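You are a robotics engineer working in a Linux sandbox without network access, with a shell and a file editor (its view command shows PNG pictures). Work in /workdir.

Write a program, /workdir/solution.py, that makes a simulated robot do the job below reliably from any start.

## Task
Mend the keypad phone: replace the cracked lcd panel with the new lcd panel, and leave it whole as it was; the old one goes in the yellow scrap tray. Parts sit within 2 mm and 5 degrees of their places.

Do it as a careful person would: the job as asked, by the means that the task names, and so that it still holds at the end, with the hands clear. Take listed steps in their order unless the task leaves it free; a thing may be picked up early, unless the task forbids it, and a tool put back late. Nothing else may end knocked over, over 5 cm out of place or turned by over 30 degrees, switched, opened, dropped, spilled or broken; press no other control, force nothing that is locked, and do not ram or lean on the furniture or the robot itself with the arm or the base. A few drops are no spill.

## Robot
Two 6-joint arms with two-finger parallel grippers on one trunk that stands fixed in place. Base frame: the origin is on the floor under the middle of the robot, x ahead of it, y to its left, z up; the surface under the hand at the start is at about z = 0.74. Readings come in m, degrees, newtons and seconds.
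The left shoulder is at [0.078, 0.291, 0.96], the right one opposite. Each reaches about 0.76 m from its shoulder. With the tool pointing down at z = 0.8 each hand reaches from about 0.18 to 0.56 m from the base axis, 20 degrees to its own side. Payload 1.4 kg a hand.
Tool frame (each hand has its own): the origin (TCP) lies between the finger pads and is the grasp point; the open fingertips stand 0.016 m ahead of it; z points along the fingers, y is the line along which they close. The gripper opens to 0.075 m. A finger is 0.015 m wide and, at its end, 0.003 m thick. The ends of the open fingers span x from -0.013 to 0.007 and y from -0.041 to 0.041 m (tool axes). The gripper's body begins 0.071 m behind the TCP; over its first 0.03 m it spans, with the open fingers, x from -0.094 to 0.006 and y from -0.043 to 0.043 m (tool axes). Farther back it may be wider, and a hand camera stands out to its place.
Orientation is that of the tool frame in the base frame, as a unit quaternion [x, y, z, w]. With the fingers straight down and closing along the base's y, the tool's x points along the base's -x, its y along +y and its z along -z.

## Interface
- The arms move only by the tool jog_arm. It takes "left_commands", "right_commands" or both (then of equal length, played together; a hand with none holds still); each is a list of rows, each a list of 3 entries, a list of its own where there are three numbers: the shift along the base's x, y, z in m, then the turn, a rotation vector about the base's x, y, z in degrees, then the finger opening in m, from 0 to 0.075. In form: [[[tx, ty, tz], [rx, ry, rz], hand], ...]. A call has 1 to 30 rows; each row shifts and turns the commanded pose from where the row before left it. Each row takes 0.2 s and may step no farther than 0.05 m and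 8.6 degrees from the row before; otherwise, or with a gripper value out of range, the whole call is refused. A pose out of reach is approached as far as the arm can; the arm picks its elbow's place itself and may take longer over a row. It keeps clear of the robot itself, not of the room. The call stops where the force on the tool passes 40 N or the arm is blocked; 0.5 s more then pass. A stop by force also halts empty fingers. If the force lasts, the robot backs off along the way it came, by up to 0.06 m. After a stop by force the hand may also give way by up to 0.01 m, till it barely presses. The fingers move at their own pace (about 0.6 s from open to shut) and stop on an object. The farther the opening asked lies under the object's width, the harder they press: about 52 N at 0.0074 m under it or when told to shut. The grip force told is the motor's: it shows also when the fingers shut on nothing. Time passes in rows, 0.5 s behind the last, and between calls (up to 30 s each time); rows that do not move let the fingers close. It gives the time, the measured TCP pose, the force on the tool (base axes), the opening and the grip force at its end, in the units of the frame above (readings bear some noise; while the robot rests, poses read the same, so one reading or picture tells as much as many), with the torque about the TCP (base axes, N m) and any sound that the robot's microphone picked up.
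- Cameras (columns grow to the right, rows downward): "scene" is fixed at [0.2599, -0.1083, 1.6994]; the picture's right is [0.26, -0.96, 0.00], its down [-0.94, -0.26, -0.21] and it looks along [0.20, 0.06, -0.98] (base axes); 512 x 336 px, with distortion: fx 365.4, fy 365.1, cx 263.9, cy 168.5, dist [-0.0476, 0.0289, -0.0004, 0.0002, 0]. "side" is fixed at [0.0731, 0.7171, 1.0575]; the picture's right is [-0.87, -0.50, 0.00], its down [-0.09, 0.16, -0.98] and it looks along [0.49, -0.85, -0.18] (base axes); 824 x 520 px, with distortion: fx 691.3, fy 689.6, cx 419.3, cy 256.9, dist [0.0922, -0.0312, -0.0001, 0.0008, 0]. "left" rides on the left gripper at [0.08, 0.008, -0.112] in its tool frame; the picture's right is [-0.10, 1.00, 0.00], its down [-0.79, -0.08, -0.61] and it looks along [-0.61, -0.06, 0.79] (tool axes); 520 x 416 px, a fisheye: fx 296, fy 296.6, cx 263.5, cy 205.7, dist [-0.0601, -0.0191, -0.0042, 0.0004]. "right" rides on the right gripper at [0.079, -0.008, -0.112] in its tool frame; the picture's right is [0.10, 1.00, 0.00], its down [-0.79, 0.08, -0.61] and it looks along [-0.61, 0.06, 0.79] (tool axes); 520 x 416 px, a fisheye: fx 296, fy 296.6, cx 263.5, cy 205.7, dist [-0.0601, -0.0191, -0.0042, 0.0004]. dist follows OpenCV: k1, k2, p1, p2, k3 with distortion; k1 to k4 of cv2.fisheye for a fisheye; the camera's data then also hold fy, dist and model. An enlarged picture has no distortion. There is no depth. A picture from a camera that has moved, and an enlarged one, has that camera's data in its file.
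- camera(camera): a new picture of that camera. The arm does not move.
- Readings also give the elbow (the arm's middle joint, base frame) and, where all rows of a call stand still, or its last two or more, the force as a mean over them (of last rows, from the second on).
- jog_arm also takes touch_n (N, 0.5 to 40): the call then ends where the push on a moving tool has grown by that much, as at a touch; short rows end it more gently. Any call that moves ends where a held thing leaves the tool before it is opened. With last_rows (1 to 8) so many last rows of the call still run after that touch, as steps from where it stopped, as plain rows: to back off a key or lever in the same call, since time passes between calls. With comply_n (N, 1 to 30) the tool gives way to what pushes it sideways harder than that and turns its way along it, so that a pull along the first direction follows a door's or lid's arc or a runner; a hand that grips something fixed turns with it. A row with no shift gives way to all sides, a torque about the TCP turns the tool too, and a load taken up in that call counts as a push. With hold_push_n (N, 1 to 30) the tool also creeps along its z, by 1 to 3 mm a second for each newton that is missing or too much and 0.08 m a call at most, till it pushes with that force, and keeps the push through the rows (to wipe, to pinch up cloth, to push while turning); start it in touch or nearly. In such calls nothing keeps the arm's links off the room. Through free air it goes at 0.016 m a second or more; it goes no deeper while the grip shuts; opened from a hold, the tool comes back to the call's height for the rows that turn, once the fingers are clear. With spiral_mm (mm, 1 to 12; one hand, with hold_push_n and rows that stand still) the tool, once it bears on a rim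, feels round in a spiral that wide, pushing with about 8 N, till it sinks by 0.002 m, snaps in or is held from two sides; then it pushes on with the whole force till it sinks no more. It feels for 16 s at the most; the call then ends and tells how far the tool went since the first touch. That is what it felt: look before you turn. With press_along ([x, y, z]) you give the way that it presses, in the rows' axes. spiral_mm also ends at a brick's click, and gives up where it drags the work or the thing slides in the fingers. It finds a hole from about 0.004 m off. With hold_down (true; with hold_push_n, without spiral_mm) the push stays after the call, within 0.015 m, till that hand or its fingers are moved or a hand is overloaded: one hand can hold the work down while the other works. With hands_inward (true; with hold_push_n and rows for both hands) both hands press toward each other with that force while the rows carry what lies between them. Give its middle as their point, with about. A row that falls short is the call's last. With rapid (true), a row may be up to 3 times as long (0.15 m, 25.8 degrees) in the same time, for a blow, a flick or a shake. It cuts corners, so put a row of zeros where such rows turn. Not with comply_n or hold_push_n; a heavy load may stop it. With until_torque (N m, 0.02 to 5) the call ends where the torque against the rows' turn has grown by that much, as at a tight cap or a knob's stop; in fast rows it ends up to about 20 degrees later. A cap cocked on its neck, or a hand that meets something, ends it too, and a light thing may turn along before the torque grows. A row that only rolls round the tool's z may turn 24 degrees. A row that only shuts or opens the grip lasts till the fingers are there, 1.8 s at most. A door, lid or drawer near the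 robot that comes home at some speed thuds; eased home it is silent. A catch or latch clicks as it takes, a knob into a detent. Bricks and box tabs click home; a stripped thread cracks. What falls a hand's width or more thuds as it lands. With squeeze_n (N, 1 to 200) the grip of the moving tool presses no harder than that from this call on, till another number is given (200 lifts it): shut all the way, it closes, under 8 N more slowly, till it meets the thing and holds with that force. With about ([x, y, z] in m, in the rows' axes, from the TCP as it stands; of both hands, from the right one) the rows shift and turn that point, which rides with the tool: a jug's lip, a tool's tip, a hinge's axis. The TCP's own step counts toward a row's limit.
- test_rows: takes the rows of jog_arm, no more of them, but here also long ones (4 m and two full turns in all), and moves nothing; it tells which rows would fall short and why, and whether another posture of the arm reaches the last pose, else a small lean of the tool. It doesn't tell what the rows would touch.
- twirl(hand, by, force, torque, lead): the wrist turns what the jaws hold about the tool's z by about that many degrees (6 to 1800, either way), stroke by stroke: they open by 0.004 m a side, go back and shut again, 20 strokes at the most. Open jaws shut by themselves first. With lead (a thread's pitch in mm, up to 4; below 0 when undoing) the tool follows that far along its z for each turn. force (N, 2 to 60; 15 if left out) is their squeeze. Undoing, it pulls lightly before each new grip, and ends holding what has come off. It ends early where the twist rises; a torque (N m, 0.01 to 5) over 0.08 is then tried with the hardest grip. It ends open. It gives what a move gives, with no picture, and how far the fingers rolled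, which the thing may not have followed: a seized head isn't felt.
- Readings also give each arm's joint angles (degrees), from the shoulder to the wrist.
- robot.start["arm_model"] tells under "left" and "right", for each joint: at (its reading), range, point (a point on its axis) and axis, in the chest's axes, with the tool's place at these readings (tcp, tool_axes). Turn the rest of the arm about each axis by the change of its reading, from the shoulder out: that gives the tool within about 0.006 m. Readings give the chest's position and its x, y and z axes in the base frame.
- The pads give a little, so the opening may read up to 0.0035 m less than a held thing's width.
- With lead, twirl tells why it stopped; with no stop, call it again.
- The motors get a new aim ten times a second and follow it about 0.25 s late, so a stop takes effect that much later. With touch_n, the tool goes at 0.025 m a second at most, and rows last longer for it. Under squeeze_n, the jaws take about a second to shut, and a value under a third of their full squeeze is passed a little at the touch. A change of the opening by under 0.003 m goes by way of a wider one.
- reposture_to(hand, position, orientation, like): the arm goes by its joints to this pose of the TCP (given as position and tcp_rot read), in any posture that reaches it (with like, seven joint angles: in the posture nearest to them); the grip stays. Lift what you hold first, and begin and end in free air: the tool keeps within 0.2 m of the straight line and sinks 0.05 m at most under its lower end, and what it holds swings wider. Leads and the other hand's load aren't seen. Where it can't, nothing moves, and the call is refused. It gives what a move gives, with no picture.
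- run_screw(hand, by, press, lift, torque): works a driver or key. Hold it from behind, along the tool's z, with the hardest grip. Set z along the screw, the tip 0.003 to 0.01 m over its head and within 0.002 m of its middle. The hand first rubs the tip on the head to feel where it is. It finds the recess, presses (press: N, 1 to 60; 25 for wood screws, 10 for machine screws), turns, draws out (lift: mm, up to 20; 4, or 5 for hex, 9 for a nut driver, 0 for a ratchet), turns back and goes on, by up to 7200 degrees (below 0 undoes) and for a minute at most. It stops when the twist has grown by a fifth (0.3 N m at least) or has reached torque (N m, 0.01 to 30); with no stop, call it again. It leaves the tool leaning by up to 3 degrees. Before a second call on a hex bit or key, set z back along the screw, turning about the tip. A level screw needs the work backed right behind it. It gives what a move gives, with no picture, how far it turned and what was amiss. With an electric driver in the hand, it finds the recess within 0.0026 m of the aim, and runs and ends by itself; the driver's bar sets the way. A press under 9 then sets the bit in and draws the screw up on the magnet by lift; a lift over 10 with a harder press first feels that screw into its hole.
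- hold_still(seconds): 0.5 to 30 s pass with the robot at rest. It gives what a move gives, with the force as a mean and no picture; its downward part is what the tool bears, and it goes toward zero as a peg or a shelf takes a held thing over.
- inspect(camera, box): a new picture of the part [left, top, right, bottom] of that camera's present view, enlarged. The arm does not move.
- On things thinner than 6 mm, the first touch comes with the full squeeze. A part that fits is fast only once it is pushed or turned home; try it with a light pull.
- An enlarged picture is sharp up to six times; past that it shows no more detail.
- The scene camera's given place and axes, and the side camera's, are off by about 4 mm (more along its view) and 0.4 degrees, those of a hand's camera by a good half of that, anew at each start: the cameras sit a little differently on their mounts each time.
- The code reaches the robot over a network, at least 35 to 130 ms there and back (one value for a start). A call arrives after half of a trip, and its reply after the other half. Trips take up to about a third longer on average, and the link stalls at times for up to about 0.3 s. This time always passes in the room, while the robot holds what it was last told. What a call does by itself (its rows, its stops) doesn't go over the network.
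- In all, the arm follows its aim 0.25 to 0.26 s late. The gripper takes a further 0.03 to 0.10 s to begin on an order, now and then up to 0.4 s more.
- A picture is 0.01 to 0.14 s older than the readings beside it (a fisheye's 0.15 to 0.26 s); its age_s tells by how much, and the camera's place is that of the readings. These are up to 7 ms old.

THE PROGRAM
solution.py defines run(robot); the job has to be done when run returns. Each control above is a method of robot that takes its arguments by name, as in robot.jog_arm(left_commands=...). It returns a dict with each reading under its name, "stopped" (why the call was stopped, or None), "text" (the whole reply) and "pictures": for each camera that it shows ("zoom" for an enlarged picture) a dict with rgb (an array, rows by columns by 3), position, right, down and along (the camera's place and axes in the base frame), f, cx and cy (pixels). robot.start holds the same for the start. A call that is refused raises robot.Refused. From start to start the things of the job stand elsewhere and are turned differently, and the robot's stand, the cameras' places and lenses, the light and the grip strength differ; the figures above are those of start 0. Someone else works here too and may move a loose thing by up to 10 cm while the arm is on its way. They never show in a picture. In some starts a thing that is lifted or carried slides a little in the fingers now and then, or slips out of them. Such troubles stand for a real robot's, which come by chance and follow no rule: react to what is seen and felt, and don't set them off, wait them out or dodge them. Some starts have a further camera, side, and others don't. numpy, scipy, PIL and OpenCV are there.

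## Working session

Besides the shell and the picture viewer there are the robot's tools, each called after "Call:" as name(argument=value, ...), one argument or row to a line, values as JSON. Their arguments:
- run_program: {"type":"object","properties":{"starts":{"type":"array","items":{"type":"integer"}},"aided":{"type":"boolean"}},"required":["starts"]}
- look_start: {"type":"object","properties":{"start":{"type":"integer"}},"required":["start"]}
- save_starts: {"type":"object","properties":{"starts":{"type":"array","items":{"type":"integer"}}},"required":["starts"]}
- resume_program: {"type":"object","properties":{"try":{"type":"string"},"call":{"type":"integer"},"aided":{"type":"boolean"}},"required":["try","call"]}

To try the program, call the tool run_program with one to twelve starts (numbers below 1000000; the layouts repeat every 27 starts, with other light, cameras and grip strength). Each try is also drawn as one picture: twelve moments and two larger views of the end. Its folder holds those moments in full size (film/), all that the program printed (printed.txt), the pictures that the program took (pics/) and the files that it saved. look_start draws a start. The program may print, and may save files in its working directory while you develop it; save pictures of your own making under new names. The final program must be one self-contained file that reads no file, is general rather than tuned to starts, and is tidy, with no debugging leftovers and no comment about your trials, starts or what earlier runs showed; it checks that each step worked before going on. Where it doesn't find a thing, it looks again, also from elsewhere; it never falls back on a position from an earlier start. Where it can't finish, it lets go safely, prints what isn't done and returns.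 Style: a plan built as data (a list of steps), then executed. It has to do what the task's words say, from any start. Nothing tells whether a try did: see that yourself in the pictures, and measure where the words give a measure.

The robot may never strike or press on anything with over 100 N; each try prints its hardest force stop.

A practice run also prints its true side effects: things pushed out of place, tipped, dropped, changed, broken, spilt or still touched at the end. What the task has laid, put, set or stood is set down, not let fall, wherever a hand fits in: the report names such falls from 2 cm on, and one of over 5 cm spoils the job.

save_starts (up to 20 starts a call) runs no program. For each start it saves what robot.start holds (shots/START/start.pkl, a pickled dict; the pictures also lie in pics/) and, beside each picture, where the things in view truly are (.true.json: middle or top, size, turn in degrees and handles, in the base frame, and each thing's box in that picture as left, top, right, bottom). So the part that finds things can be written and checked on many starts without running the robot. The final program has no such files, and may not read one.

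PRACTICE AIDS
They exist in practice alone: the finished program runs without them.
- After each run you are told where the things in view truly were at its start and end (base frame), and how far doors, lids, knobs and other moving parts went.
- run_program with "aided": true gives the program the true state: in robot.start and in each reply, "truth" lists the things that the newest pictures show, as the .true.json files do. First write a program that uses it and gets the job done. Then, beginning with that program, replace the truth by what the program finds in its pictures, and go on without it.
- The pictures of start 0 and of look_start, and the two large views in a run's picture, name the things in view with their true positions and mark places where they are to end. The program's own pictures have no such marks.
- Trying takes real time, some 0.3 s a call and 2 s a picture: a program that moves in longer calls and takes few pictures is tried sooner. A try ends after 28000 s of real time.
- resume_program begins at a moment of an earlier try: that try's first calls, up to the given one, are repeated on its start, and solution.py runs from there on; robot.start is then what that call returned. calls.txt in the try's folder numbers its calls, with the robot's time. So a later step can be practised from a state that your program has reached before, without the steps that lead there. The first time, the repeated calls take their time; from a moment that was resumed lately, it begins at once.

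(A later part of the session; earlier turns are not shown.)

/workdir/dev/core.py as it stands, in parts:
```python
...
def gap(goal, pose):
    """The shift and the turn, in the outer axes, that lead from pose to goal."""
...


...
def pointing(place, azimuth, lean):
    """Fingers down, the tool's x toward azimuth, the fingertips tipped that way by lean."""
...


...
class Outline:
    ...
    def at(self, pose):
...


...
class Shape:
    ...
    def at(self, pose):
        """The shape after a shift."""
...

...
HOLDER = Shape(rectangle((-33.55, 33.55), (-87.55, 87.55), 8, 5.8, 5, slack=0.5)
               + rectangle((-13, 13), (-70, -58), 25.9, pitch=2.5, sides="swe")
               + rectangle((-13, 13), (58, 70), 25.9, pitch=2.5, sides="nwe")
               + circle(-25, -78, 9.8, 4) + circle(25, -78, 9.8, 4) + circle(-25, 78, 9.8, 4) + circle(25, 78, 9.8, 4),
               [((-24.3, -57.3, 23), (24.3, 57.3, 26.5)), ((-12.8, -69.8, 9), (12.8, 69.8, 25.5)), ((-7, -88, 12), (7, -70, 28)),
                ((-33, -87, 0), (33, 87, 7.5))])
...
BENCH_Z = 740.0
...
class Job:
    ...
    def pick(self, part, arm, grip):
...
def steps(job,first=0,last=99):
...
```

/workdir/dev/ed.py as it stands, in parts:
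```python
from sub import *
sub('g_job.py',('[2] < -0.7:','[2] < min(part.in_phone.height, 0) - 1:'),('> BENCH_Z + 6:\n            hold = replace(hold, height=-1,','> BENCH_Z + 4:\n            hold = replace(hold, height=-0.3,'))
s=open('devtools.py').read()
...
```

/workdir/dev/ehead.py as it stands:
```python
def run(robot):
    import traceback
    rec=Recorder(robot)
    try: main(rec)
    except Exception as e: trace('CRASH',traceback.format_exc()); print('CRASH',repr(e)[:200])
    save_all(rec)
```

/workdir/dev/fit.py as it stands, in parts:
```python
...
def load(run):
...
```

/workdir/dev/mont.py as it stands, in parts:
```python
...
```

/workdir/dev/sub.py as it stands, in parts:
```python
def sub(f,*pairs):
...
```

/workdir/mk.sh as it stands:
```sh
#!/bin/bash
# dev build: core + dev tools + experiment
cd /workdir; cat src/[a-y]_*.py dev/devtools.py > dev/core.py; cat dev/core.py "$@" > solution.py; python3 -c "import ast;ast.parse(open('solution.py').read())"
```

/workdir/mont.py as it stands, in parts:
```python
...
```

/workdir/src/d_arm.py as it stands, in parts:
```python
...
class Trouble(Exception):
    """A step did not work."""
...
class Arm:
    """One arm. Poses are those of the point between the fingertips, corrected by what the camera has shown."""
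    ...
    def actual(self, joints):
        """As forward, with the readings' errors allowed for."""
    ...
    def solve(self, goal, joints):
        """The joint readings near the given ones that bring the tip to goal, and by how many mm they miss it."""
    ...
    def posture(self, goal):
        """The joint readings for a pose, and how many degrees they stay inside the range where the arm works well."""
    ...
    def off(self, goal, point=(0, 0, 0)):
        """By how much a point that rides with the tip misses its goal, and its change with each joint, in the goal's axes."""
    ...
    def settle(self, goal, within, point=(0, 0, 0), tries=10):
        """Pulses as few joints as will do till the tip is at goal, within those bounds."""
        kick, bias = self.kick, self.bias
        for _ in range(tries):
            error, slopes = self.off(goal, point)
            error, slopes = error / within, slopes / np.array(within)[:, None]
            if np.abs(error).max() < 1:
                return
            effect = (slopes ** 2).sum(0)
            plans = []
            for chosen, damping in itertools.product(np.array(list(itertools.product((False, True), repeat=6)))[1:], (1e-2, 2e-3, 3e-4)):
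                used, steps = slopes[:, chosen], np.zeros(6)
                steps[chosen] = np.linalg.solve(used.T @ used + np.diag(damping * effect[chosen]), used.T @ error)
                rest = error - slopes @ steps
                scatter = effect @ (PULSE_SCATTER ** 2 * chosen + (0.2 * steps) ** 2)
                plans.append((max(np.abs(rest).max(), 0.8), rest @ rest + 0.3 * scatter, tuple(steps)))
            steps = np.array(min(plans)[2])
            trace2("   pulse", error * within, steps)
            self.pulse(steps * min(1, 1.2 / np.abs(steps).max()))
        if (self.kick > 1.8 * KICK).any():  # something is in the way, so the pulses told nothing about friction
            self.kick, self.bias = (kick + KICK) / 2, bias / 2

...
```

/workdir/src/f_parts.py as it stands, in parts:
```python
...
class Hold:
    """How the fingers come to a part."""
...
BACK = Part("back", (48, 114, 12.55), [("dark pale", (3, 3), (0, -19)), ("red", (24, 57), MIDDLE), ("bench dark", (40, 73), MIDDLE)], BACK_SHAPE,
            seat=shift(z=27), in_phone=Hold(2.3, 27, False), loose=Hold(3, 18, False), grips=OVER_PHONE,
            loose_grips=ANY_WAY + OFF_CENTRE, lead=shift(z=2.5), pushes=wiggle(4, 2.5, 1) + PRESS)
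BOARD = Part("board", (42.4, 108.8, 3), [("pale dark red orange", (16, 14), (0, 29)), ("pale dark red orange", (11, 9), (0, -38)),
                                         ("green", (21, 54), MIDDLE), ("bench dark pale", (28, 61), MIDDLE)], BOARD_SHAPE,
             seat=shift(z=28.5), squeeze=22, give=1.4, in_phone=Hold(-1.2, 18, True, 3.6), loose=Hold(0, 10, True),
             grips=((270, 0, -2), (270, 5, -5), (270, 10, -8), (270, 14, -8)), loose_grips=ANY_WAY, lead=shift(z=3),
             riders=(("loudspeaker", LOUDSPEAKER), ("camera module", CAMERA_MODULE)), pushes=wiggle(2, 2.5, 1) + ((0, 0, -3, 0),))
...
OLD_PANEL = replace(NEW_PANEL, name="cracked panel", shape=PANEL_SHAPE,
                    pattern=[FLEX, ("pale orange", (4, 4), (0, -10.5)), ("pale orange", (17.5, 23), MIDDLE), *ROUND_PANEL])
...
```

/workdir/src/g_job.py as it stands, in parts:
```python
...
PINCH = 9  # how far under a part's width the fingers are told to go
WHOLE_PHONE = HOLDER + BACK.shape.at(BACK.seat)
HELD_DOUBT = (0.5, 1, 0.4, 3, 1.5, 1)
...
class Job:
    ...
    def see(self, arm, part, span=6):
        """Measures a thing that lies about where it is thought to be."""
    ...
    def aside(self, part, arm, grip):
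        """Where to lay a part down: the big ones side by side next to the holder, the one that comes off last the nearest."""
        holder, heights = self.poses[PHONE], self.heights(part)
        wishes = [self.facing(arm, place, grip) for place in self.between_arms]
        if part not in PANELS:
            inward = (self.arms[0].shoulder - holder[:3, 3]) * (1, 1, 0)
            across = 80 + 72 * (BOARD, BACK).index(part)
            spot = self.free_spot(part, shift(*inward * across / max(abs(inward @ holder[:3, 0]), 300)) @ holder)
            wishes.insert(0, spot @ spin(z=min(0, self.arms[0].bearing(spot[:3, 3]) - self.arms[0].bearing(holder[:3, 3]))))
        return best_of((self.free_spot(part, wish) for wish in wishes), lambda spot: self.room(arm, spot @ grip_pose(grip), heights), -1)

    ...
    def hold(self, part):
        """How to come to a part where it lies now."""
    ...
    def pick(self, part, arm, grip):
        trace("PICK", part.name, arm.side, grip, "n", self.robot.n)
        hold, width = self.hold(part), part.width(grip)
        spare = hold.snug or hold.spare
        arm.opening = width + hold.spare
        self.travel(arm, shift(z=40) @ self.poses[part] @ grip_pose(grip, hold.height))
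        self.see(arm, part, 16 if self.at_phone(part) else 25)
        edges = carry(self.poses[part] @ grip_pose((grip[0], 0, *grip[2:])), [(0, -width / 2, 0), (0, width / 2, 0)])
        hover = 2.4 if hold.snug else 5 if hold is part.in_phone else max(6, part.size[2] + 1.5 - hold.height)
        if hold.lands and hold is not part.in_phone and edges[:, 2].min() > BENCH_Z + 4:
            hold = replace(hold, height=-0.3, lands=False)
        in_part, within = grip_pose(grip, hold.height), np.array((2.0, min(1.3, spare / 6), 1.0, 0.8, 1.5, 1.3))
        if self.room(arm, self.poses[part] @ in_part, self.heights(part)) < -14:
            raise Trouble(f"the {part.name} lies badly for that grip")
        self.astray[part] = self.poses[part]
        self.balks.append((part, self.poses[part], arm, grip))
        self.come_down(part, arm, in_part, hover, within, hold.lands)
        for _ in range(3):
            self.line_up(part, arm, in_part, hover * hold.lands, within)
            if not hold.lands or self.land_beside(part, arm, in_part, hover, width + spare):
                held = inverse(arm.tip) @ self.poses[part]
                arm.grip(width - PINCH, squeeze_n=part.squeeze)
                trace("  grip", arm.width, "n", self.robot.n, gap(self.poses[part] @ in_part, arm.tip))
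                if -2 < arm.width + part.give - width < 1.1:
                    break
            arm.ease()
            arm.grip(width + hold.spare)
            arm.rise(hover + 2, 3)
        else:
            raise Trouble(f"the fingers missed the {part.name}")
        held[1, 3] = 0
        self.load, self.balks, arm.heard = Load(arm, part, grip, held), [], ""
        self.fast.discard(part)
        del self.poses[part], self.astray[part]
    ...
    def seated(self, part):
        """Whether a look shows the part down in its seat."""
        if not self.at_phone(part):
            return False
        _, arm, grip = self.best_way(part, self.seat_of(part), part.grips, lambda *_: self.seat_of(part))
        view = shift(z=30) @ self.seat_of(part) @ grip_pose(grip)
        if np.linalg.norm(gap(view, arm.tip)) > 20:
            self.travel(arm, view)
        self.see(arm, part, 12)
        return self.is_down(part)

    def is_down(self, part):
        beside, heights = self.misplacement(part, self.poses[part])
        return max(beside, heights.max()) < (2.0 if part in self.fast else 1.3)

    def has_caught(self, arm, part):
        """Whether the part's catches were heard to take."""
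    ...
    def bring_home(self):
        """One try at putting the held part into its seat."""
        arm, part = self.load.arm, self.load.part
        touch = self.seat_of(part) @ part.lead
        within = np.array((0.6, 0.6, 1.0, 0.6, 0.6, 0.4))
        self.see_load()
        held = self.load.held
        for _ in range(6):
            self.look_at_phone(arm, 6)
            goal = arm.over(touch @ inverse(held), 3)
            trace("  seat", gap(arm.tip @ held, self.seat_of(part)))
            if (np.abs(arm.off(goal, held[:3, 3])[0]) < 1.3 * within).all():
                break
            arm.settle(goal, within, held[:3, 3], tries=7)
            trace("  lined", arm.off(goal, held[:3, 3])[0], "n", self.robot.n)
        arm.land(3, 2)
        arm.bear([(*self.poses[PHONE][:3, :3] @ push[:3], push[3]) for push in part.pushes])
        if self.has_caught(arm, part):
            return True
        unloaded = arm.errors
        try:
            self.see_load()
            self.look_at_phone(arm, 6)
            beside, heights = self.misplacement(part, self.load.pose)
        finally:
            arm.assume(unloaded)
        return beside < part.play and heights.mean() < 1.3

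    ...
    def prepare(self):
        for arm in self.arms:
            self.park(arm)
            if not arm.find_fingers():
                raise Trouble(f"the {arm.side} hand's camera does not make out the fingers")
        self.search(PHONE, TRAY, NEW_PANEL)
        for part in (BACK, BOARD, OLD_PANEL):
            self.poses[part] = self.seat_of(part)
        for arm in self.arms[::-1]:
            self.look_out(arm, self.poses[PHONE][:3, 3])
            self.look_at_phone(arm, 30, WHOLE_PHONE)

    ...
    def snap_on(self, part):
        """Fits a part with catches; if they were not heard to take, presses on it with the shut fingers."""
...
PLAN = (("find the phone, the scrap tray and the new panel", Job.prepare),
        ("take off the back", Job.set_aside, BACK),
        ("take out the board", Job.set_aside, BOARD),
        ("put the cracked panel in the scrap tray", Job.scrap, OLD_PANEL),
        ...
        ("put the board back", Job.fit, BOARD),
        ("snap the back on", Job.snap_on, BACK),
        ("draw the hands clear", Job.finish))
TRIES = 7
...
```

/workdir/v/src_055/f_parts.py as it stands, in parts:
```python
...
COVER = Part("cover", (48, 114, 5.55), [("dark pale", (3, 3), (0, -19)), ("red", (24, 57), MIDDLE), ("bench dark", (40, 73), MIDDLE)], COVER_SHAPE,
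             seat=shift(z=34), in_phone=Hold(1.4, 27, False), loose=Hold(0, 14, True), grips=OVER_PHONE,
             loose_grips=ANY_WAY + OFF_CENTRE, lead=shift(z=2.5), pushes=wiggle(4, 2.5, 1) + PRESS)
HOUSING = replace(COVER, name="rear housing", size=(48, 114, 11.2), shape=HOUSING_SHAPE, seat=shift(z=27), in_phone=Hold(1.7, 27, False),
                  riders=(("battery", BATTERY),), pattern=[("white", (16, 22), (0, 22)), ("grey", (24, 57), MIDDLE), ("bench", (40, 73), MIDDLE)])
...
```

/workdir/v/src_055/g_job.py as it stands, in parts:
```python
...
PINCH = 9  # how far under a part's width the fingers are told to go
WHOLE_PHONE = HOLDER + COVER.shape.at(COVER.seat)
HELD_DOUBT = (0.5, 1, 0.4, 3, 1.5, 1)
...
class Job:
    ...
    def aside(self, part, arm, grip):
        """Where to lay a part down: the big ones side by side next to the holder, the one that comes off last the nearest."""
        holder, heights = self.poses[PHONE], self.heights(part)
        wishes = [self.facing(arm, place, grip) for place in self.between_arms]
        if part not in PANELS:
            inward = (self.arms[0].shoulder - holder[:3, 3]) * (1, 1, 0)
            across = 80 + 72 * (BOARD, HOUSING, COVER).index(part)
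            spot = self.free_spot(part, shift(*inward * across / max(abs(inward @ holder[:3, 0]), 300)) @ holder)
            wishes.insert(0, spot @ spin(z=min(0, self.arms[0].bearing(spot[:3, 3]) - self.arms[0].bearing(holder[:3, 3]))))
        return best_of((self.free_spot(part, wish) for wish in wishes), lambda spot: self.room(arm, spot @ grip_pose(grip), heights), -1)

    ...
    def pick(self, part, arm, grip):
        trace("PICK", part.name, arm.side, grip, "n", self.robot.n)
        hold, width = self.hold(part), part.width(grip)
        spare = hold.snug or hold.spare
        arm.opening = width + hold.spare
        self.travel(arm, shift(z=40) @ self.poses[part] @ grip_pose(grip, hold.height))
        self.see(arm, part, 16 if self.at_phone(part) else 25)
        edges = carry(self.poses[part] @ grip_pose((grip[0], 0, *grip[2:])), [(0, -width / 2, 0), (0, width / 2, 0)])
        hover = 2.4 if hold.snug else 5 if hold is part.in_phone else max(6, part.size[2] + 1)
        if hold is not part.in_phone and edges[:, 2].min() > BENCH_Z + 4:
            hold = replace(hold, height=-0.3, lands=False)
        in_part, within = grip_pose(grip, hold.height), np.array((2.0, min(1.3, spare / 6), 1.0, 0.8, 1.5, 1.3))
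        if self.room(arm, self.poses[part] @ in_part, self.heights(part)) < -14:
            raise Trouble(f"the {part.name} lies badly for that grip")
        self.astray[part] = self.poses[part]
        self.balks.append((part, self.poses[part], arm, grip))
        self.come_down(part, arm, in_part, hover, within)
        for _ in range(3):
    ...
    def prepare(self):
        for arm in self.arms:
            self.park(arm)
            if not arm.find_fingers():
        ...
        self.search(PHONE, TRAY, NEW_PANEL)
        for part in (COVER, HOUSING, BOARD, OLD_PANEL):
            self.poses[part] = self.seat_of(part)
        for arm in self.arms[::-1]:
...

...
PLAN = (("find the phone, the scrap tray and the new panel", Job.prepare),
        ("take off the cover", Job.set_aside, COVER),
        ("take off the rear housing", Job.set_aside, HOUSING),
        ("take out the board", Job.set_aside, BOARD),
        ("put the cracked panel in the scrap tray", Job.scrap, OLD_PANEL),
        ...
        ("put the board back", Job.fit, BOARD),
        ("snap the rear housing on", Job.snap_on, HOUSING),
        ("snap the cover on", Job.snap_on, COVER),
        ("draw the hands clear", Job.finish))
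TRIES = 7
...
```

```bash
cd /workdir && cp -r src v/src_057 && cp v/src_055/f_parts.py v/src_055/c_shapes.py src/ && python3 - <<'E'
import sys; sys.path.insert(0,'dev')
from sub import sub
import inspect; print(inspect.getsource(sub))
E
cat src/a_geom.py src/e_bench.py; cat build.py
```

```text
def sub(f,*pairs):
    f='/workdir/src/'+f; s=open(f).read()
    for a,b in pairs:
        assert s.count(a)==1,(f,s.count(a),a)
        s=s.replace(a,b)
    open(f,'w').write(s)

import itertools
import time
from dataclasses import dataclass, replace

import cv2
import numpy as np
from scipy.ndimage import gaussian_filter1d
from scipy.spatial.transform import Rotation

cv2.setNumThreads(1)


# ---------------------------------------------------------------- geometry (mm, 4 x 4 poses)

def turn(vector):
    """Rotation matrix of a rotation vector in degrees."""
    return cv2.Rodrigues(np.radians(np.asarray(vector, float)))[0]


def turn_of(matrix):
    return np.degrees(Rotation.from_matrix(matrix[:3, :3]).as_rotvec())


def frame(place=(0, 0, 0), axes=None):
    pose = np.eye(4)
    pose[:3, 3] = place
    if axes is not None:
        pose[:3, :3] = axes
    return pose


def shift(x=0.0, y=0.0, z=0.0):
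    return frame((x, y, z))


def spin(x=0.0, y=0.0, z=0.0):
    return frame(axes=turn((x, y, z)))


def nudged(step):
    return frame(step[:3], turn(step[3:]))


def inverse(pose):
    return frame(-pose[:3, :3].T @ pose[:3, 3], pose[:3, :3].T)


def carry(pose, points):
    return np.asarray(points, float) @ pose[:3, :3].T + pose[:3, 3]


def gap(goal, pose):
    """The shift and the turn, in the outer axes, that lead from pose to goal."""
    return np.r_[goal[:3, 3] - pose[:3, 3], turn_of(goal[:3, :3] @ pose[:3, :3].T)]


def moved(pose, step):
    return frame(pose[:3, 3] + step[:3], turn(step[3:]) @ pose[:3, :3])


def heading(pose):
    return np.degrees(np.arctan2(pose[1, 0], pose[0, 0]))


def tilt(pose):
    return np.degrees(np.arccos(np.clip(pose[2, 2], -1, 1)))


def level(pose):
    return frame(pose[:3, 3], turn((0, 0, heading(pose))))


def squared(axes):
    u, _, v = np.linalg.svd(np.array(axes, float))
    return u @ v


def pointing(place, azimuth, lean):
    """Fingers down, the tool's x toward azimuth, the fingertips tipped that way by lean."""
    return frame(place, turn((0, 0, azimuth)) @ np.diag([1.0, -1, -1]) @ turn((0, lean, 0)))


def corners(low, high):
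    return np.array(list(itertools.product(*zip(low, high))), float)


# ---------------------------------------------------------------- the bench from above, by colour

BENCH_Z = 740.0
CELL = 2.0
GRID = np.stack(np.meshgrid(np.arange(160, 740, CELL), np.arange(-320, 440, CELL), [BENCH_Z], indexing="ij"), -1)[:, :, 0]
BENCH_RGB = np.array([0.28, 0.43, 0.60], np.float32)
# Hue (degrees), saturation and value ranges in a picture balanced on the bench's blue.
COLOURS = {"bench": ((190, 230), (0.3, 1), (0.25, 0.9)), "red": ((-25, 14), (0.35, 1), (0.2, 9)),
           "orange": ((10, 40), (0.28, 1), (0.15, 9)), "yellow": ((32, 62), (0.45, 1), (0.2, 9)),
           "green": ((100, 175), (0.25, 1), (0.1, 9)), "pale": ((-180, 180), (0, 0.3), (0.3, 9)),
           "white": ((-180, 180), (0, 0.3), (0.6, 9)), "grey": ((-180, 180), (0, 0.35), (0, 0.6)),
           "dark": ((-180, 180), (0, 0.75), (0, 0.42))}


def colours_in(picture, rgb):
    """For each colour, which of these samples from the picture have it."""
    blue = picture.rgb[picture.rgb[..., 2] > 1.15 * picture.rgb[..., 0] + 15]
    gain = BENCH_RGB / np.median(blue, axis=0) if len(blue) > 500 else np.float32(1 / 255)
    hue, saturation, value = np.moveaxis(cv2.cvtColor(rgb * gain, cv2.COLOR_RGB2HSV), 2, 0)
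    return {name: ((hue - h[0]) % 360 <= h[1] - h[0]) & (s[0] <= saturation) & (saturation <= s[1]) & (v[0] <= value) & (value <= v[1])
            for name, (h, s, v) in COLOURS.items()}


def colours_at(picture, points):
    return colours_in(picture, picture.sample(picture.project(points.reshape(-1, 3)).reshape(*points.shape[:2], 2)))


def cover_patch(picture, colour, points, pose, span):
    """The level pose near pose at which the hull of a thing's points covers its colour and no bench, and how well it does."""
    colours = colours_in(picture, picture.rgb[::3, ::3])
    votes = colours[colour].astype(int) - colours["bench"]

    def covered(trial):
        hull = cv2.convexHull((picture.project(carry(trial, points)) * 16 / 3).astype(np.int32))
        return cv2.fillConvexPoly(np.zeros(votes.shape, np.uint8), hull, 1, shift=4) > 0

    for step in np.geomspace(span / 2, 0.5, 16):
        trials = [pose @ shift(x, y) @ spin(z=angle) for x, y, angle in itertools.product((0, -step, step), repeat=3)]
        pose = max(trials, key=lambda trial: votes[covered(trial)].sum())
    inside = covered(pose)
    return Fit(pose, votes[inside].sum() / max(colours[colour].sum(), 0.2 * inside.sum(), 1))


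class TopView:
    """What pictures show on a level plane over the bench, cell by cell."""

    def __init__(self, pictures, height=0.0, blocks=()):
        self.known = np.zeros(GRID.shape[:2], bool)
        self.colours = {name: self.known for name in COLOURS}
        points = (GRID + (0, 0, height)).reshape(-1, 3)
        for picture in pictures:
            eye = picture.pose[:3, 3]
            steep = np.hypot(*(points - eye)[:, :2].T) < 1.8 * (eye[2] - points[:, 2])
            shown = steep & picture.holds(picture.project(points), 0)
            shown[shown] = ~screened(eye, points[shown], blocks)
            fresh = shown.reshape(self.known.shape) & ~self.known
            self.colours = {name: self.colours[name] | (has & fresh)
                            for name, has in colours_at(picture, points.reshape(GRID.shape)).items()}
            self.known = self.known | fresh

    def spots(self, pattern, near=None, keep=3):
        """The level poses, anywhere or near a pose, at which a pattern of (colours, half size, centre) patches fits best, with their scores."""
        reach = int(max(np.hypot(*np.add(half, np.abs(centre))) for _, half, centre in pattern) / CELL) + 1
        cells = np.stack(np.meshgrid(*2 * [np.arange(-reach, reach + 1) * CELL], indexing="ij"), -1)
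        layers = [(np.any([self.colours[name] for name in names.split()], axis=0) + 0.4 * ~self.known).astype(np.float32)
                  for names, _, _ in pattern]
        angles, scores = np.arange(0, 360, 7.5), []
        for angle in angles:
            own, covered, score, total = cells @ turn((0, 0, angle))[:2, :2], False, 0.0, 0.0
            for layer, (_, half, centre) in zip(layers, pattern):
                inside = (np.abs(own - centre) <= half).all(2)
                kernel, covered = (inside & ~covered).astype(np.float32), covered | inside
                weight = float(kernel.sum()) ** 0.3
                match = cv2.filter2D(layer, -1, kernel / kernel.sum(), borderType=cv2.BORDER_CONSTANT)
                score, total = score + weight * np.log(0.05 + 0.95 * match), total + weight
            scores.append(np.exp(score / total))
        best, turns = np.max(scores, axis=0), angles[np.argmax(scores, axis=0)]
        if near is not None:
            best = best * (np.linalg.norm(GRID[..., :2] - near[:2, 3], axis=2) < 120)
        peaks = np.flatnonzero(best >= cv2.dilate(best, np.ones((21, 21))))
        return [(best.flat[peak], frame(GRID.reshape(-1, 3)[peak], turn((0, 0, turns.flat[peak]))))
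                for peak in peaks[np.argsort(-best.flat[peaks])[:keep]]]


def cells_of(points):
    return tuple(np.clip(np.round((points - GRID[0, 0])[:, :2] / CELL).astype(int), 0, np.subtract(GRID.shape[:2], 1)).T)


def under(points):
    """The cells under the hull of some points."""
    hull = cv2.convexHull(np.round((points - GRID[0, 0])[:, 1::-1] / CELL).astype(np.int32))
    return cv2.fillConvexPoly(np.zeros(GRID.shape[:2], np.uint8), hull, 1) > 0


import glob,re,ast,sys
s=''.join(open(f).read() for f in sorted(glob.glob('/workdir/src/*.py')))
s=''.join(l for l in s.splitlines(True) if not re.match(r'\s*(trace2?|snap)\(',l))
s=re.sub(r'\n{4,}','\n\n\n',s).rstrip('\n')+'\n'
ast.parse(s); open(sys.argv[1] if len(sys.argv)>1 else '/workdir/solution.py','w').write(s); print(len(s.splitlines()),'lines')
```

```bash
cd /workdir && cat src/b_vision.py
```

```text
# ---------------------------------------------------------------- pictures

class Picture:
    def __init__(self, data, pose=None):
        self.rgb = np.asarray(data["rgb"], np.float32)
        self.size = np.array(self.rgb.shape[1::-1])
        self.focal = np.array([data["f"], data.get("fy", data["f"])])
        self.centre = np.array([data["cx"], data["cy"]])
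        self.lens, self.dist = data.get("model"), data.get("dist")
        axes = squared(np.array([data["right"], data["down"], data["along"]]).T)
        self.pose = frame(np.array(data["position"]) * 1000, axes) if pose is None else pose

    def pixels(self, seen):
        """Pixels of points given in the camera's frame."""
        flat = seen[:, :2] / np.maximum(seen[:, 2:], 1e-3)
        if self.lens == "fisheye":
            radius = np.hypot(seen[:, 0], seen[:, 1]) + 1e-9
            angle = np.arctan2(radius, seen[:, 2])
            bent = angle * np.polyval([*self.dist[::-1], 1], angle ** 2)
            flat = seen[:, :2] * (bent / radius)[:, None]
        elif self.lens:
            k1, k2, _, _, k3 = self.dist
            flat = flat * np.polyval([k3, k2, k1, 1], np.minimum((flat ** 2).sum(1), 1.5))[:, None]
        return flat * self.focal + self.centre

    def project(self, points):
        return self.pixels(carry(inverse(self.pose), points))

    def holds(self, pixels, margin=3):
        return ((pixels > margin) & (pixels < self.size - 1 - margin)).all(1)

    def sample(self, pixels):
        pixels = pixels.astype(np.float32)
        return cv2.remap(self.rgb, pixels[..., 0], pixels[..., 1], cv2.INTER_LINEAR, borderMode=cv2.BORDER_REPLICATE)

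    def box_round(self, points, margin, least=0):
        pixels = self.project(points)
        margin = max(margin, (least - np.ptp(pixels, axis=0).max()) / 2)
        low = np.clip(pixels.min(0) - margin, 0, self.size - 30)
        high = np.clip(pixels.max(0) + margin, low + 30, self.size)
        return [int(v) for v in (*low, *high)]


class Outline:
    """Points on a thing's edges, each with the edge's direction and its outward side."""

    def __init__(self, points, along, outward, slack):
        self.points, self.along, self.outward = (np.array(v, float) for v in (points, along, outward))
        self.slack = np.broadcast_to(slack, len(self.points))

    def __add__(self, other):
        return Outline(*(np.concatenate([a, b]) for a, b in zip(vars(self).values(), vars(other).values())))

    def at(self, pose):
        axes = pose[:3, :3].T
        return Outline(carry(pose, self.points), self.along @ axes, self.outward @ axes, self.slack)


def flat_outline(points, outward, z, slack):
    outward = np.c_[np.array(outward, float), np.zeros(len(points))]
    return Outline(np.c_[np.array(points, float), np.full(len(points), z)], np.cross((0, 0, 1), outward), outward, slack)


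def rectangle(xs, ys, z, radius=0.0, pitch=4.0, sides="nsew", slack=0.1):
    """The rim of a level face. slack tells how far the wall under it may face the camera."""
    points, outward = [], []
    inset = max(radius, 0.7)
    for side, normal, edge, span in (("s", (0, -1), ys[0], xs), ("n", (0, 1), ys[1], xs),
                                     ("w", (-1, 0), xs[0], ys), ("e", (1, 0), xs[1], ys)):
        if side in sides:
            count = max(2, round((span[1] - span[0] - 2 * inset) / pitch))
            for t in np.linspace(span[0] + inset, span[1] - inset, 2 * count + 1)[1::2]:
                points.append((t, edge) if side in "ns" else (edge, t))
                outward.append(normal)
    for i, j in itertools.product((0, 1), repeat=2):
        if radius > 2 and "we"[i] in sides and "sn"[j] in sides:
            sign = np.array([2 * i - 1, 2 * j - 1])
            for angle in np.radians((15, 45, 75)):
                normal = sign * (np.cos(angle), np.sin(angle))
                points.append((xs[i], ys[j]) + radius * (normal - sign))
                outward.append(normal)
    return flat_outline(points, outward, z, slack)


def foot(xs, ys, z, radius=0.0, pitch=4.0):
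    """The lower rim of upright walls, which shows only where they face the camera."""
    rim = rectangle(xs, ys, z, radius, pitch)
    return Outline(rim.points, rim.along, -rim.outward, -0.1)


def ellipse(x, y, z, a, b, count=12):
    angles = np.arange(count) * 2 * np.pi / count
    round_ = np.c_[np.cos(angles), np.sin(angles)]
    normals = round_ / (a, b)
    return flat_outline((x, y) + round_ * (a, b), normals / np.linalg.norm(normals, axis=1)[:, None], z, 1.0)


def circle(x, y, z, radius, count=12):
    return ellipse(x, y, z, radius, radius, count)


def screened(eye, points, blocks):
    """Which points lie behind one of the blocks (pose, low corner, high corner) as seen from eye."""
    hidden = np.zeros(len(points), bool)
    for pose, low, high in blocks:
        start = carry(inverse(pose), points)
        way = carry(inverse(pose), eye) - start + 1e-9
        near, far = (low - start) / way, (high - start) / way
        enter, leave = np.minimum(near, far).max(1), np.maximum(near, far).min(1)
        hidden |= (enter < leave) & (enter > 0.002) & (enter < 1)
    return hidden


def find_edges(picture, pixels, normals, reach):
    """How far along each normal the likeliest colour edge lies, and how strong it is."""
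    steps = np.arange(-reach - 2, reach + 2.01, 0.25)
    line = pixels[:, None] + normals[:, None] * steps[None, :, None]
    across = normals[:, None, ::-1] * (-1.5, 1.5)
    profile = sum(picture.sample(line + k * across) for k in (-1, 0, 1)) / 3
    slope = 4 * np.linalg.norm(gaussian_filter1d(profile, 2.5, axis=1, order=1), axis=2)
    peak = np.zeros(slope.shape, bool)
    peak[:, 8:-8] = (slope[:, 8:-8] >= slope[:, 7:-9]) & (slope[:, 8:-8] > slope[:, 9:-7])
    best = np.clip((peak * np.sqrt(slope) * np.exp(-0.5 * (steps / reach) ** 2)).argmax(1), 1, len(steps) - 2)
    rows = np.arange(len(pixels))
    before, at, after = (slope[rows, best + k] for k in (-1, 0, 1))
    between = np.clip(0.5 * (before - after) / np.minimum(before - 2 * at + after, -1e-6), -1, 1)
    return steps[best] + 0.25 * between, at * peak[rows, best]


class Shape:
    """An outline and the boxes (low corner, high corner) of the same thing that can hide parts of it."""

    def __init__(self, outline, boxes=()):
        self.outline, self.boxes = outline, list(boxes)

    def __add__(self, other):
        return Shape(self.outline + other.outline, self.boxes + other.boxes)

    def behind(self, others):
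        return Shape(self.outline, self.boxes + [box for other in others for box in other.boxes])

    def at(self, pose):
        """The shape after a shift."""
        return Shape(self.outline.at(pose), [carry(pose, box) for box in self.boxes])

    def blocks(self, pose):
        return [(pose, low, high) for low, high in self.boxes]

    def seen(self, picture, pose, blocks):
        """The outline's points that show in the picture, their pixels and the edges' normals there."""
        placed, eye = self.outline.at(pose), picture.pose[:3, 3]
        sight = eye - placed.points
        facing = (sight * placed.outward).sum(1) / np.linalg.norm(sight, axis=1)
        pixels = picture.project(placed.points)
        shown = (facing < placed.slack) & picture.holds(pixels) & ~screened(eye, placed.points, [*blocks, *self.blocks(pose)])
        tangents = picture.project(placed.points + 0.05 * placed.along) - pixels
        normals = tangents[:, ::-1] * (1, -1) / (np.linalg.norm(tangents, axis=1)[:, None] + 1e-9)
        return self.outline.points[shown], pixels[shown], normals[shown]


@dataclass
class Fit:
    """A pose, and the share and count of outline points that lie on edges there."""
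    pose: np.ndarray
    share: float = 0.0
    count: int = 0


LOOSE = (30, 30, 30, 15, 15, 15)


def track(picture, shape, pose, reaches=(12, 8, 5, 3, 2, 2), blocks=(), doubt=LOOSE, prior=None):
    """Fits a shape to the picture's edges, starting from pose. doubt is how far it may be from prior."""
    prior = pose if prior is None else prior
    view = inverse(picture.pose)
    firmness = 0.5 / np.array(doubt, float)
    for reach in reaches:
        points, pixels, normals = shape.seen(picture, pose, blocks)
        if len(points) < 8:
            return Fit(pose)
        offsets, strength = find_edges(picture, pixels, normals, reach)
        edges = pixels + normals * offsets[:, None]

        def misfit(trial):
            return ((picture.pixels(carry(view @ trial, points)) - edges) * normals).sum(1)

        errors = misfit(pose)
        slopes = np.array([(misfit(pose @ nudged(0.01 * axis)) - errors) / 0.01 for axis in np.eye(6)]).T
        away = inverse(prior) @ pose
        away = np.r_[away[:3, 3], turn_of(away)]
        step = np.zeros(6)
        for scale in np.geomspace(reach, max(0.3, reach / 6), 6):
            weights = (strength > 3) / (1 + ((errors + slopes @ step) / scale) ** 2)
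            normal = slopes.T @ (slopes * weights[:, None]) + np.diag(firmness ** 2)
            step = -np.linalg.solve(normal, slopes.T @ (weights * errors) + firmness ** 2 * away)
        pose = pose @ nudged(step)
    good = (np.abs(misfit(pose)) < 0.7) & (strength > 3)
    return Fit(pose, good.mean(), good.sum())


def edge_field(picture, blur):
    """For each pixel, the cosine and sine of twice the edge normal's angle, scaled by how clear the edge is."""
    image = cv2.GaussianBlur(picture.rgb, (0, 0), 1.0)
    gx, gy = (cv2.Sobel(image, -1, *order, scale=1 / 8) for order in ((1, 0), (0, 1)))
    xx, yy, xy = ((a * b).sum(2) for a, b in ((gx, gx), (gy, gy), (gx, gy)))
    return cv2.GaussianBlur(np.dstack([xx - yy, 2 * xy]) / (xx + yy + 25)[..., None], (0, 0), blur)


def sweep(picture, shape, poses, span, blocks=(), keep=4):
    """The level shifts of the poses, up to span, that lay the outline best on the picture's edges."""
    scale = picture.focal[0] / np.linalg.norm(poses[0][:3, 3] - picture.pose[:3, 3])
    pitch = max(3 / scale, span / 20)
    field = edge_field(picture, 0.7 * pitch * scale)
    steps = np.arange(-round(span / pitch), round(span / pitch) + 1) * pitch
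    shifts = np.array([(x, y, 0) for x in steps for y in steps])
    found = []
    for pose in poses:
        points, _, normals = shape.seen(picture, pose, blocks)
        if len(points) < 8:
            continue
        pixels = picture.project((carry(pose, points) + shifts[:, None]).reshape(-1, 3)).reshape(len(shifts), -1, 2)
        values = cv2.remap(field, *np.moveaxis(pixels.astype(np.float32), 2, 0), cv2.INTER_LINEAR)
        doubled = np.c_[normals[:, 0] ** 2 - normals[:, 1] ** 2, 2 * normals[:, 0] * normals[:, 1]]
        scores = (values * doubled).sum(2).mean(1).reshape(len(steps), -1).astype(np.float32)
        peaks = np.flatnonzero(scores >= cv2.dilate(scores, np.ones((3, 3))))
        found += [(scores.flat[peak], shift(*shifts[peak]) @ pose) for peak in peaks]
    return [pose for _, pose in sorted(found, key=lambda item: -item[0])[:keep]]


def about(pose, turns=(0,), lifts=(0,)):
    return [shift(z=lift) @ pose @ spin(z=angle) for angle in turns for lift in lifts]


def locate(picture, shape, guesses, span, blocks=(), doubt=LOOSE, keep=4, enough=0.85):
    """The best fit of a shape within span of one of the guessed poses."""
    best = Fit(guesses[0])
    for guess, reaches in itertools.product(sweep(picture, shape, guesses, span, blocks, keep), ((5, 3), (12, 8, 5, 3))):
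        fit = track(picture, shape, guess, reaches + (3, 2, 2), blocks, doubt)
        if fit.count > best.count:
            best = fit
        if best.share > enough:
            break
    return best


def refit(picture, shape, pose, blocks, doubt, span):
    """The fit of a shape that should be very near pose, but may have slid within span."""
    fit = max((track(picture, shape, pose, reaches + (3, 3, 2, 2), blocks, doubt) for reaches in ((5,), (12, 8, 5))), key=lambda each: each.share)
    if fit.share > 0.8:
        return fit
    wide = locate(picture, shape, about(pose, (0, -5, 5), (0, -3)), span, blocks, 4 * np.array(doubt), keep=6)
    return max(fit, wide, key=lambda each: each.share)
```

```bash
cd /workdir && python3 - <<'E'
import sys; sys.path.insert(0,'dev')
from sub import sub
sub('g_job.py',
("WHOLE_PHONE = HOLDER + BACK.shape.at(BACK.seat)","WHOLE_PHONE = HOLDER + COVER.shape.at(COVER.seat)"),
("(BOARD, BACK).index(part)","(BOARD, HOUSING, COVER).index(part)"),
("for part in (BACK, BOARD, OLD_PANEL):","for part in (COVER, HOUSING, BOARD, OLD_PANEL):"),
('''        ("take off the back", Job.set_aside, BACK),
''','''        ("take off the cover", Job.set_aside, COVER),
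        ("take off the rear housing", Job.set_aside, HOUSING),
'''),
('''        ("snap the back on", Job.snap_on, BACK),
''','''        ("snap the rear housing on", Job.snap_on, HOUSING),
        ("snap the cover on", Job.snap_on, COVER),
'''),
("max(6, part.size[2] + 1.5 - hold.height)","max(6, part.size[2] + 1)"),
("if hold.lands and hold is not part.in_phone and edges","if hold is not part.in_phone and edges"),
('''                if -2 < arm.width + part.give - width < 1.1:
                    break
''','''                too_high = arm.off(self.poses[part] @ in_part)[0][2]
                if -2 < arm.width + part.give - width < 1.1 and (hold.lands or -1.2 < too_high < 2.2):
                    break
'''),
('''            self.see(arm, part, 12)

    def scrap(''','''            self.see(arm, part, 12)
        if part is COVER and self.poses[part][2, 3] > BENCH_Z + 4.5:
            self.snap_on(part)
            raise Trouble(f"the {HOUSING.name} came off with the {part.name}")

    def scrap('''),
('''            if (np.abs(arm.off(goal, held[:3, 3])[0]) < 1.3 * within).all():
''','''            if self.has_caught(arm, part) or (np.abs(arm.off(goal, held[:3, 3])[0]) < 1.3 * within).all():
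'''))
sub('f_parts.py',("in_phone=Hold(1.4, 27, False)","in_phone=Hold(2, 27, False)"),("in_phone=Hold(1.7, 27, False)","in_phone=Hold(2, 27, False)"))
sub('d_arm.py',
('''        """Pulses as few joints as will do till the tip is at goal, within those bounds."""
        kick, bias = self.kick, self.bias
''','''        """Pulses as few joints as will do till the tip is at goal, within those bounds, or something is heard."""
        kick, bias, heard = self.kick, self.bias, self.heard
'''),
("            if np.abs(error).max() < 1:\n","            if np.abs(error).max() < 1 or self.heard != heard:\n"))
E
cat dev/all.py; ./mk.sh dev/ehead.py dev/all.py; cd dev; python3 - <<'E'
from off import *
S=pickle.load(open('/workdir/v/starts.pkl','rb'))
class R: pass
r=R(); r.start=S[41]
a=Arm(r,'right')
def old(self,goal,joints):
    weights = np.array([1, 1, 1, 5, 5, 5])
    for _ in range(20):
        pose, slopes = self.actual(joints)
        error = gap(goal, pose) * weights
        if np.abs(error).max() < 0.02: break
        slopes = slopes * weights[:, None]
        step = np.linalg.solve(slopes.T @ slopes + 0.02 * np.eye(6), slopes.T @ error)
        joints = joints + step * min(1, 25 / np.abs(step).max())
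        joints[2] = max(joints[2], 12)
    return joints, np.linalg.norm(error)
new=Arm.solve
print(a.shoulder)
for x in range(440,580,10):
    g=pointing((x,-102,750),200,0)
    Arm.solve=new; p=a.posture(g); Arm.solve=old; q=a.posture(g)
    print(x,np.hypot(x-a.shoulder[0],-102-a.shoulder[1]).round(),p[0].round(1),round(p[1],1),q[0].round(1),round(q[1],1))
E
```

```text
def main(robot):
    job=robot.job=Job(robot); steps(job)
[  59.94 -300.11  919.20]
440 429.0 [26.80 56.60 70.40 53.10 90.00  6.80] 27.9 [26.80 56.60 70.40 53.10 90.00  6.80] 27.9
450 437.0 [26.30 58.80 66.00 55.20 90.00  6.30] 25.8 [26.30 58.80 66.00 55.20 90.00  6.30] 25.8
460 446.0 [25.80 61.20 61.30 57.50 90.00  5.80] 23.4 [25.80 61.20 61.30 57.50 90.00  5.80] 23.4
470 455.0 [25.30 63.80 56.10 60.10 90.00  5.30] 20.8 [25.30 63.80 56.10 60.10 90.00  5.30] 20.8
480 464.0 [24.80 66.80 50.20 63.00 90.00  4.80] 17.2 [24.80 66.80 50.20 63.00 90.00  4.80] 17.2
490 473.0 [24.30 70.40 43.10 66.60 90.00  4.30] 10.0 [24.30 70.40 43.10 66.60 90.00  4.30] 10.0
500 483.0 [23.90 75.10 33.60 71.30 90.00  3.90] 0.6 [23.90 75.10 33.60 71.30 90.00  3.90] 0.6
510 492.0 [23.50 80.80 22.00 76.90 90.00  3.40] -31.7 [23.50 84.90 13.70 81.30 90.00  3.40] -29.9
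520 501.0 [23.00 80.80 22.00 76.00 90.00  3.00] -100.4 [23.00 81.80 17.70 79.70 90.00  3.00] -1189.7
530 510.0 [22.60 80.80 22.00 75.10 90.00  2.60] -169.2 [22.60 74.70 34.30 69.20 90.00  2.60] -318.6
540 519.0 [22.20 80.80 22.00 74.20 90.00  2.20] -238.1 [22.20 73.50 37.00 67.30 90.00  2.20] -246.6
550 529.0 [21.90 80.80 22.00 73.30 90.00  1.90] -307.0 [21.90 73.60 37.00 66.80 90.00  1.90] -322.2
560 538.0 [21.50 80.80 22.00 72.40 90.00  1.50] -376.1 [21.50 73.60 37.00 66.40 90.00  1.50] -398.5
570 547.0 [21.10 80.80 22.00 71.40 90.00  1.10] -445.2 [21.10 73.60 37.00 65.90 90.00  1.10] -475.2
```

```bash
cd /workdir/dev; python3 - <<'E'
from off import *
S=pickle.load(open('/workdir/v/starts.pkl','rb'))
class R: pass
for s in (41,46,49):
    r=R(); r.start=S[s]
    for side in ('left','right'):
        a=Arm(r,side); print(s,side,a.shoulder,a.pivots[1],np.linalg.norm(a.pivots[2]-a.pivots[1]),np.linalg.norm(a.pivots[3]-a.pivots[2]))
E
cat > /workdir/dev/e27.py <<'E'
def main(robot):
    job=robot.job=Job(robot); steps(job,0,1)
    good=COVER.in_phone; COVER.in_phone=Hold(-1.5,27,False); pick=job.pick
    def once(*a):
        pick(*a); COVER.in_phone=good
    job.pick=once
    steps(job,1,3); steps(job,7,9)
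E
cd /workdir; ./mk.sh dev/ehead.py dev/e27.py
```

```text
41 left [ 60.06 299.89 919.20] [ 77.56 290.28 960.10] 264.0006441406635 252.28101897093245
41 right [  59.94 -300.11  919.20] [  77.74 -291.02  960.10] 264.03217620195466 252.20567505777504
46 left [ 60.06 300.09 919.20] [ 74.86 286.69 960.10] 264.0391071907834 252.2716641724552
46 right [  59.94 -299.91  919.20] [  76.94 -289.42  960.10] 264.0218934556239 252.2825648757559
49 left [ 60.10 300.00 919.00] [ 79.70 295.80 959.90] 264.024279186593 252.17067632855336
49 right [  60.10 -300.00  919.00] [  74.20 -285.80  959.90] 263.9807947559822 252.2251573495396
```

Call:
run_program(
  starts=[49,46],
)

```text
start 49: the program crashed; ended at 26 s after 17 calls; force stops 0; side effects: none; picture: runs/058_start49/film.png
truly, at the start (base frame, m): new lcd panel middle [0.534, -0.025, 0.742], turned -53.0 degrees; front housing middle [0.53, 0.143, 0.768], turned -90.0 degrees; rear housing middle [0.53, 0.143, 0.772], turned -90.0 degrees; red back cover middle [0.53, 0.143, 0.777], turned -90.0 degrees; scrap tray top [0.387, 0.174, 0.744], turned -116.0 degrees; yellow scrap tray middle [0.387, 0.174, 0.752], turned -116.0 degrees; purple cell middle [0.455, -0.183, 0.772], turned 98.0 degrees; purple cell middle [0.455, -0.233, 0.772], turned 145.0 degrees; purple cell middle [0.505, -0.182, 0.772], turned -90.0 degrees; purple cell middle [0.455, -0.282, 0.772], turned -168.0 degrees; purple cell middle [0.505, -0.233, 0.772], turned -43.0 degrees; purple cell middle [0.505, -0.282, 0.772], turned 4.0 degrees; purple cell middle [0.455, -0.333, 0.772], turned -121.0 degrees; purple cell middle [0.505, -0.333, 0.772], turned 51.0 degrees; blue control board middle [0.59, -0.257, 0.755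], turned -92.0 degrees
truly, at the end (base frame, m): new lcd panel middle [0.534, -0.025, 0.742], turned -53.0 degrees; front housing middle [0.53, 0.143, 0.768], turned -90.0 degrees; rear housing middle [0.53, 0.143, 0.772], turned -90.0 degrees; red back cover middle [0.53, 0.143, 0.777], turned -90.0 degrees; scrap tray top [0.387, 0.174, 0.744], turned -116.0 degrees; yellow scrap tray middle [0.387, 0.174, 0.752], turned -116.0 degrees; purple cell middle [0.455, -0.333, 0.772], turned -121.0 degrees; purple cell middle [0.455, -0.183, 0.772], turned 98.0 degrees; purple cell middle [0.455, -0.282, 0.772], turned -168.0 degrees; purple cell middle [0.505, -0.182, 0.772], turned -90.0 degrees; power bank base middle [0.515, -0.453, 0.794], turned -90.0 degrees; purple cell middle [0.505, -0.333, 0.772], turned 51.0 degrees; leaflet middle [0.829, 0.077, 0.873], turned -91.0 degrees; purple cell middle [0.455, -0.233, 0.772], turned 145.0 degrees; purple cell middle [0.505, -0.282, 0.772], turned 4.0 degrees; purple cell middle [0.505, -0.233, 0.772], turned -43.0 degrees
CRASH AttributeError("Can't get local object 'main.<locals>.once'")
Traceback (most recent call last):
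  File "solution.py", line 1691, in run
    save_all(rec)
    ~~~~~~~~^^^^^
  File "solution.py", line 1644, in save_all
    rec.keep(); _pk.dump(dict(start=rec.start,log=rec.log,snaps=SNAPS,states=rec.states,room=(rec.job.bare,rec.job.strange) if rec.job else None),open('log.pkl','wb'))
    ~~~~~~~~^^
  File "solution.py", line 1631, in keep
    if s.job: s.states[s.n]=_pk.dumps(job_state(s.job))
                            ~~~~~~~~~^^^^^^^^^^^^^^^^^^
AttributeError: Can't get local object 'main.<locals>.once'

start 46: the program crashed; ended at 27 s after 15 calls; force stops 0; side effects: none; picture: runs/058_start46/film.png
truly, at the start (base frame, m): new lcd panel middle [0.41, -0.064, 0.742], turned -101.0 degrees; front housing middle [0.53, 0.042, 0.768], turned -90.0 degrees; rear housing middle [0.53, 0.042, 0.772], turned -90.0 degrees; red back cover middle [0.53, 0.042, 0.777], turned -90.0 degrees; scrap tray top [0.595, -0.143, 0.744], turned -108.0 degrees; purple cell middle [0.455, -0.283, 0.772], turned 98.0 degrees; purple cell middle [0.505, -0.283, 0.772], turned -90.0 degrees; purple cell middle [0.455, -0.333, 0.772], turned 145.0 degrees; purple cell middle [0.505, -0.333, 0.772], turned -43.0 degrees; purple cell middle [0.455, -0.383, 0.772], turned -168.0 degrees; yellow scrap tray middle [0.595, -0.143, 0.752], turned -108.0 degrees; purple cell middle [0.505, -0.383, 0.772], turned 4.0 degrees; purple cell middle [0.455, -0.433, 0.772], turned -121.0 degrees; purple cell middle [0.505, -0.433, 0.772], turned 51.0 degrees; blue control board middle [0.59, -0.358, 0.755], turned -92.0 degrees
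truly, at the end (base frame, m): new lcd panel middle [0.41, -0.064, 0.742], turned -101.0 degrees; front housing middle [0.53, 0.042, 0.768], turned -90.0 degrees; rear housing middle [0.53, 0.042, 0.772], turned -90.0 degrees; red back cover middle [0.53, 0.042, 0.777], turned -90.0 degrees; scrap tray top [0.595, -0.143, 0.744], turned -108.0 degrees; yellow scrap tray middle [0.595, -0.143, 0.752], turned -108.0 degrees; purple cell middle [0.455, -0.433, 0.772], turned -121.0 degrees; purple cell middle [0.455, -0.383, 0.772], turned -168.0 degrees; purple cell middle [0.455, -0.333, 0.772], turned 145.0 degrees; purple cell middle [0.505, -0.433, 0.772], turned 51.0 degrees; leaflet middle [0.805, 0.043, 0.873], turned -93.0 degrees; purple cell middle [0.455, -0.283, 0.772], turned 98.0 degrees; purple cell middle [0.505, -0.383, 0.772], turned 4.0 degrees; purple cell middle [0.505, -0.333, 0.772], turned -43.0 degrees; power bank base middle [0.515, -0.553, 0.794], turned -90.0 degrees; purple cell middle [0.505, -0.283, 0.772], turned -90.0 degrees
CRASH AttributeError("Can't get local object 'main.<locals>.once'")
Traceback (most recent call last):
  File "solution.py", line 1691, in run
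    save_all(rec)
    ~~~~~~~~^^^^^
  File "solution.py", line 1644, in save_all
    rec.keep(); _pk.dump(dict(start=rec.start,log=rec.log,snaps=SNAPS,states=rec.states,room=(rec.job.bare,rec.job.strange) if rec.job else None),open('log.pkl','wb'))
    ~~~~~~~~^^
  File "solution.py", line 1631, in keep
    if s.job: s.states[s.n]=_pk.dumps(job_state(s.job))
                            ~~~~~~~~~^^^^^^^^^^^^^^^^^^
AttributeError: Can't get local object 'main.<locals>.once'
```

```bash
cat > /workdir/dev/e27.py <<'E'
def main(robot):
    job=robot.job=Job(robot); steps(job,0,1)
    good=COVER.in_phone; COVER.in_phone=Hold(-1.5,27,False); pick=Job.pick
    def once(*a):
        pick(*a); COVER.in_phone=good
    Job.pick=once
    steps(job,1,3); steps(job,7,9)
E
cd /workdir; ./mk.sh dev/ehead.py dev/e27.py
```

```text
(no output)
```

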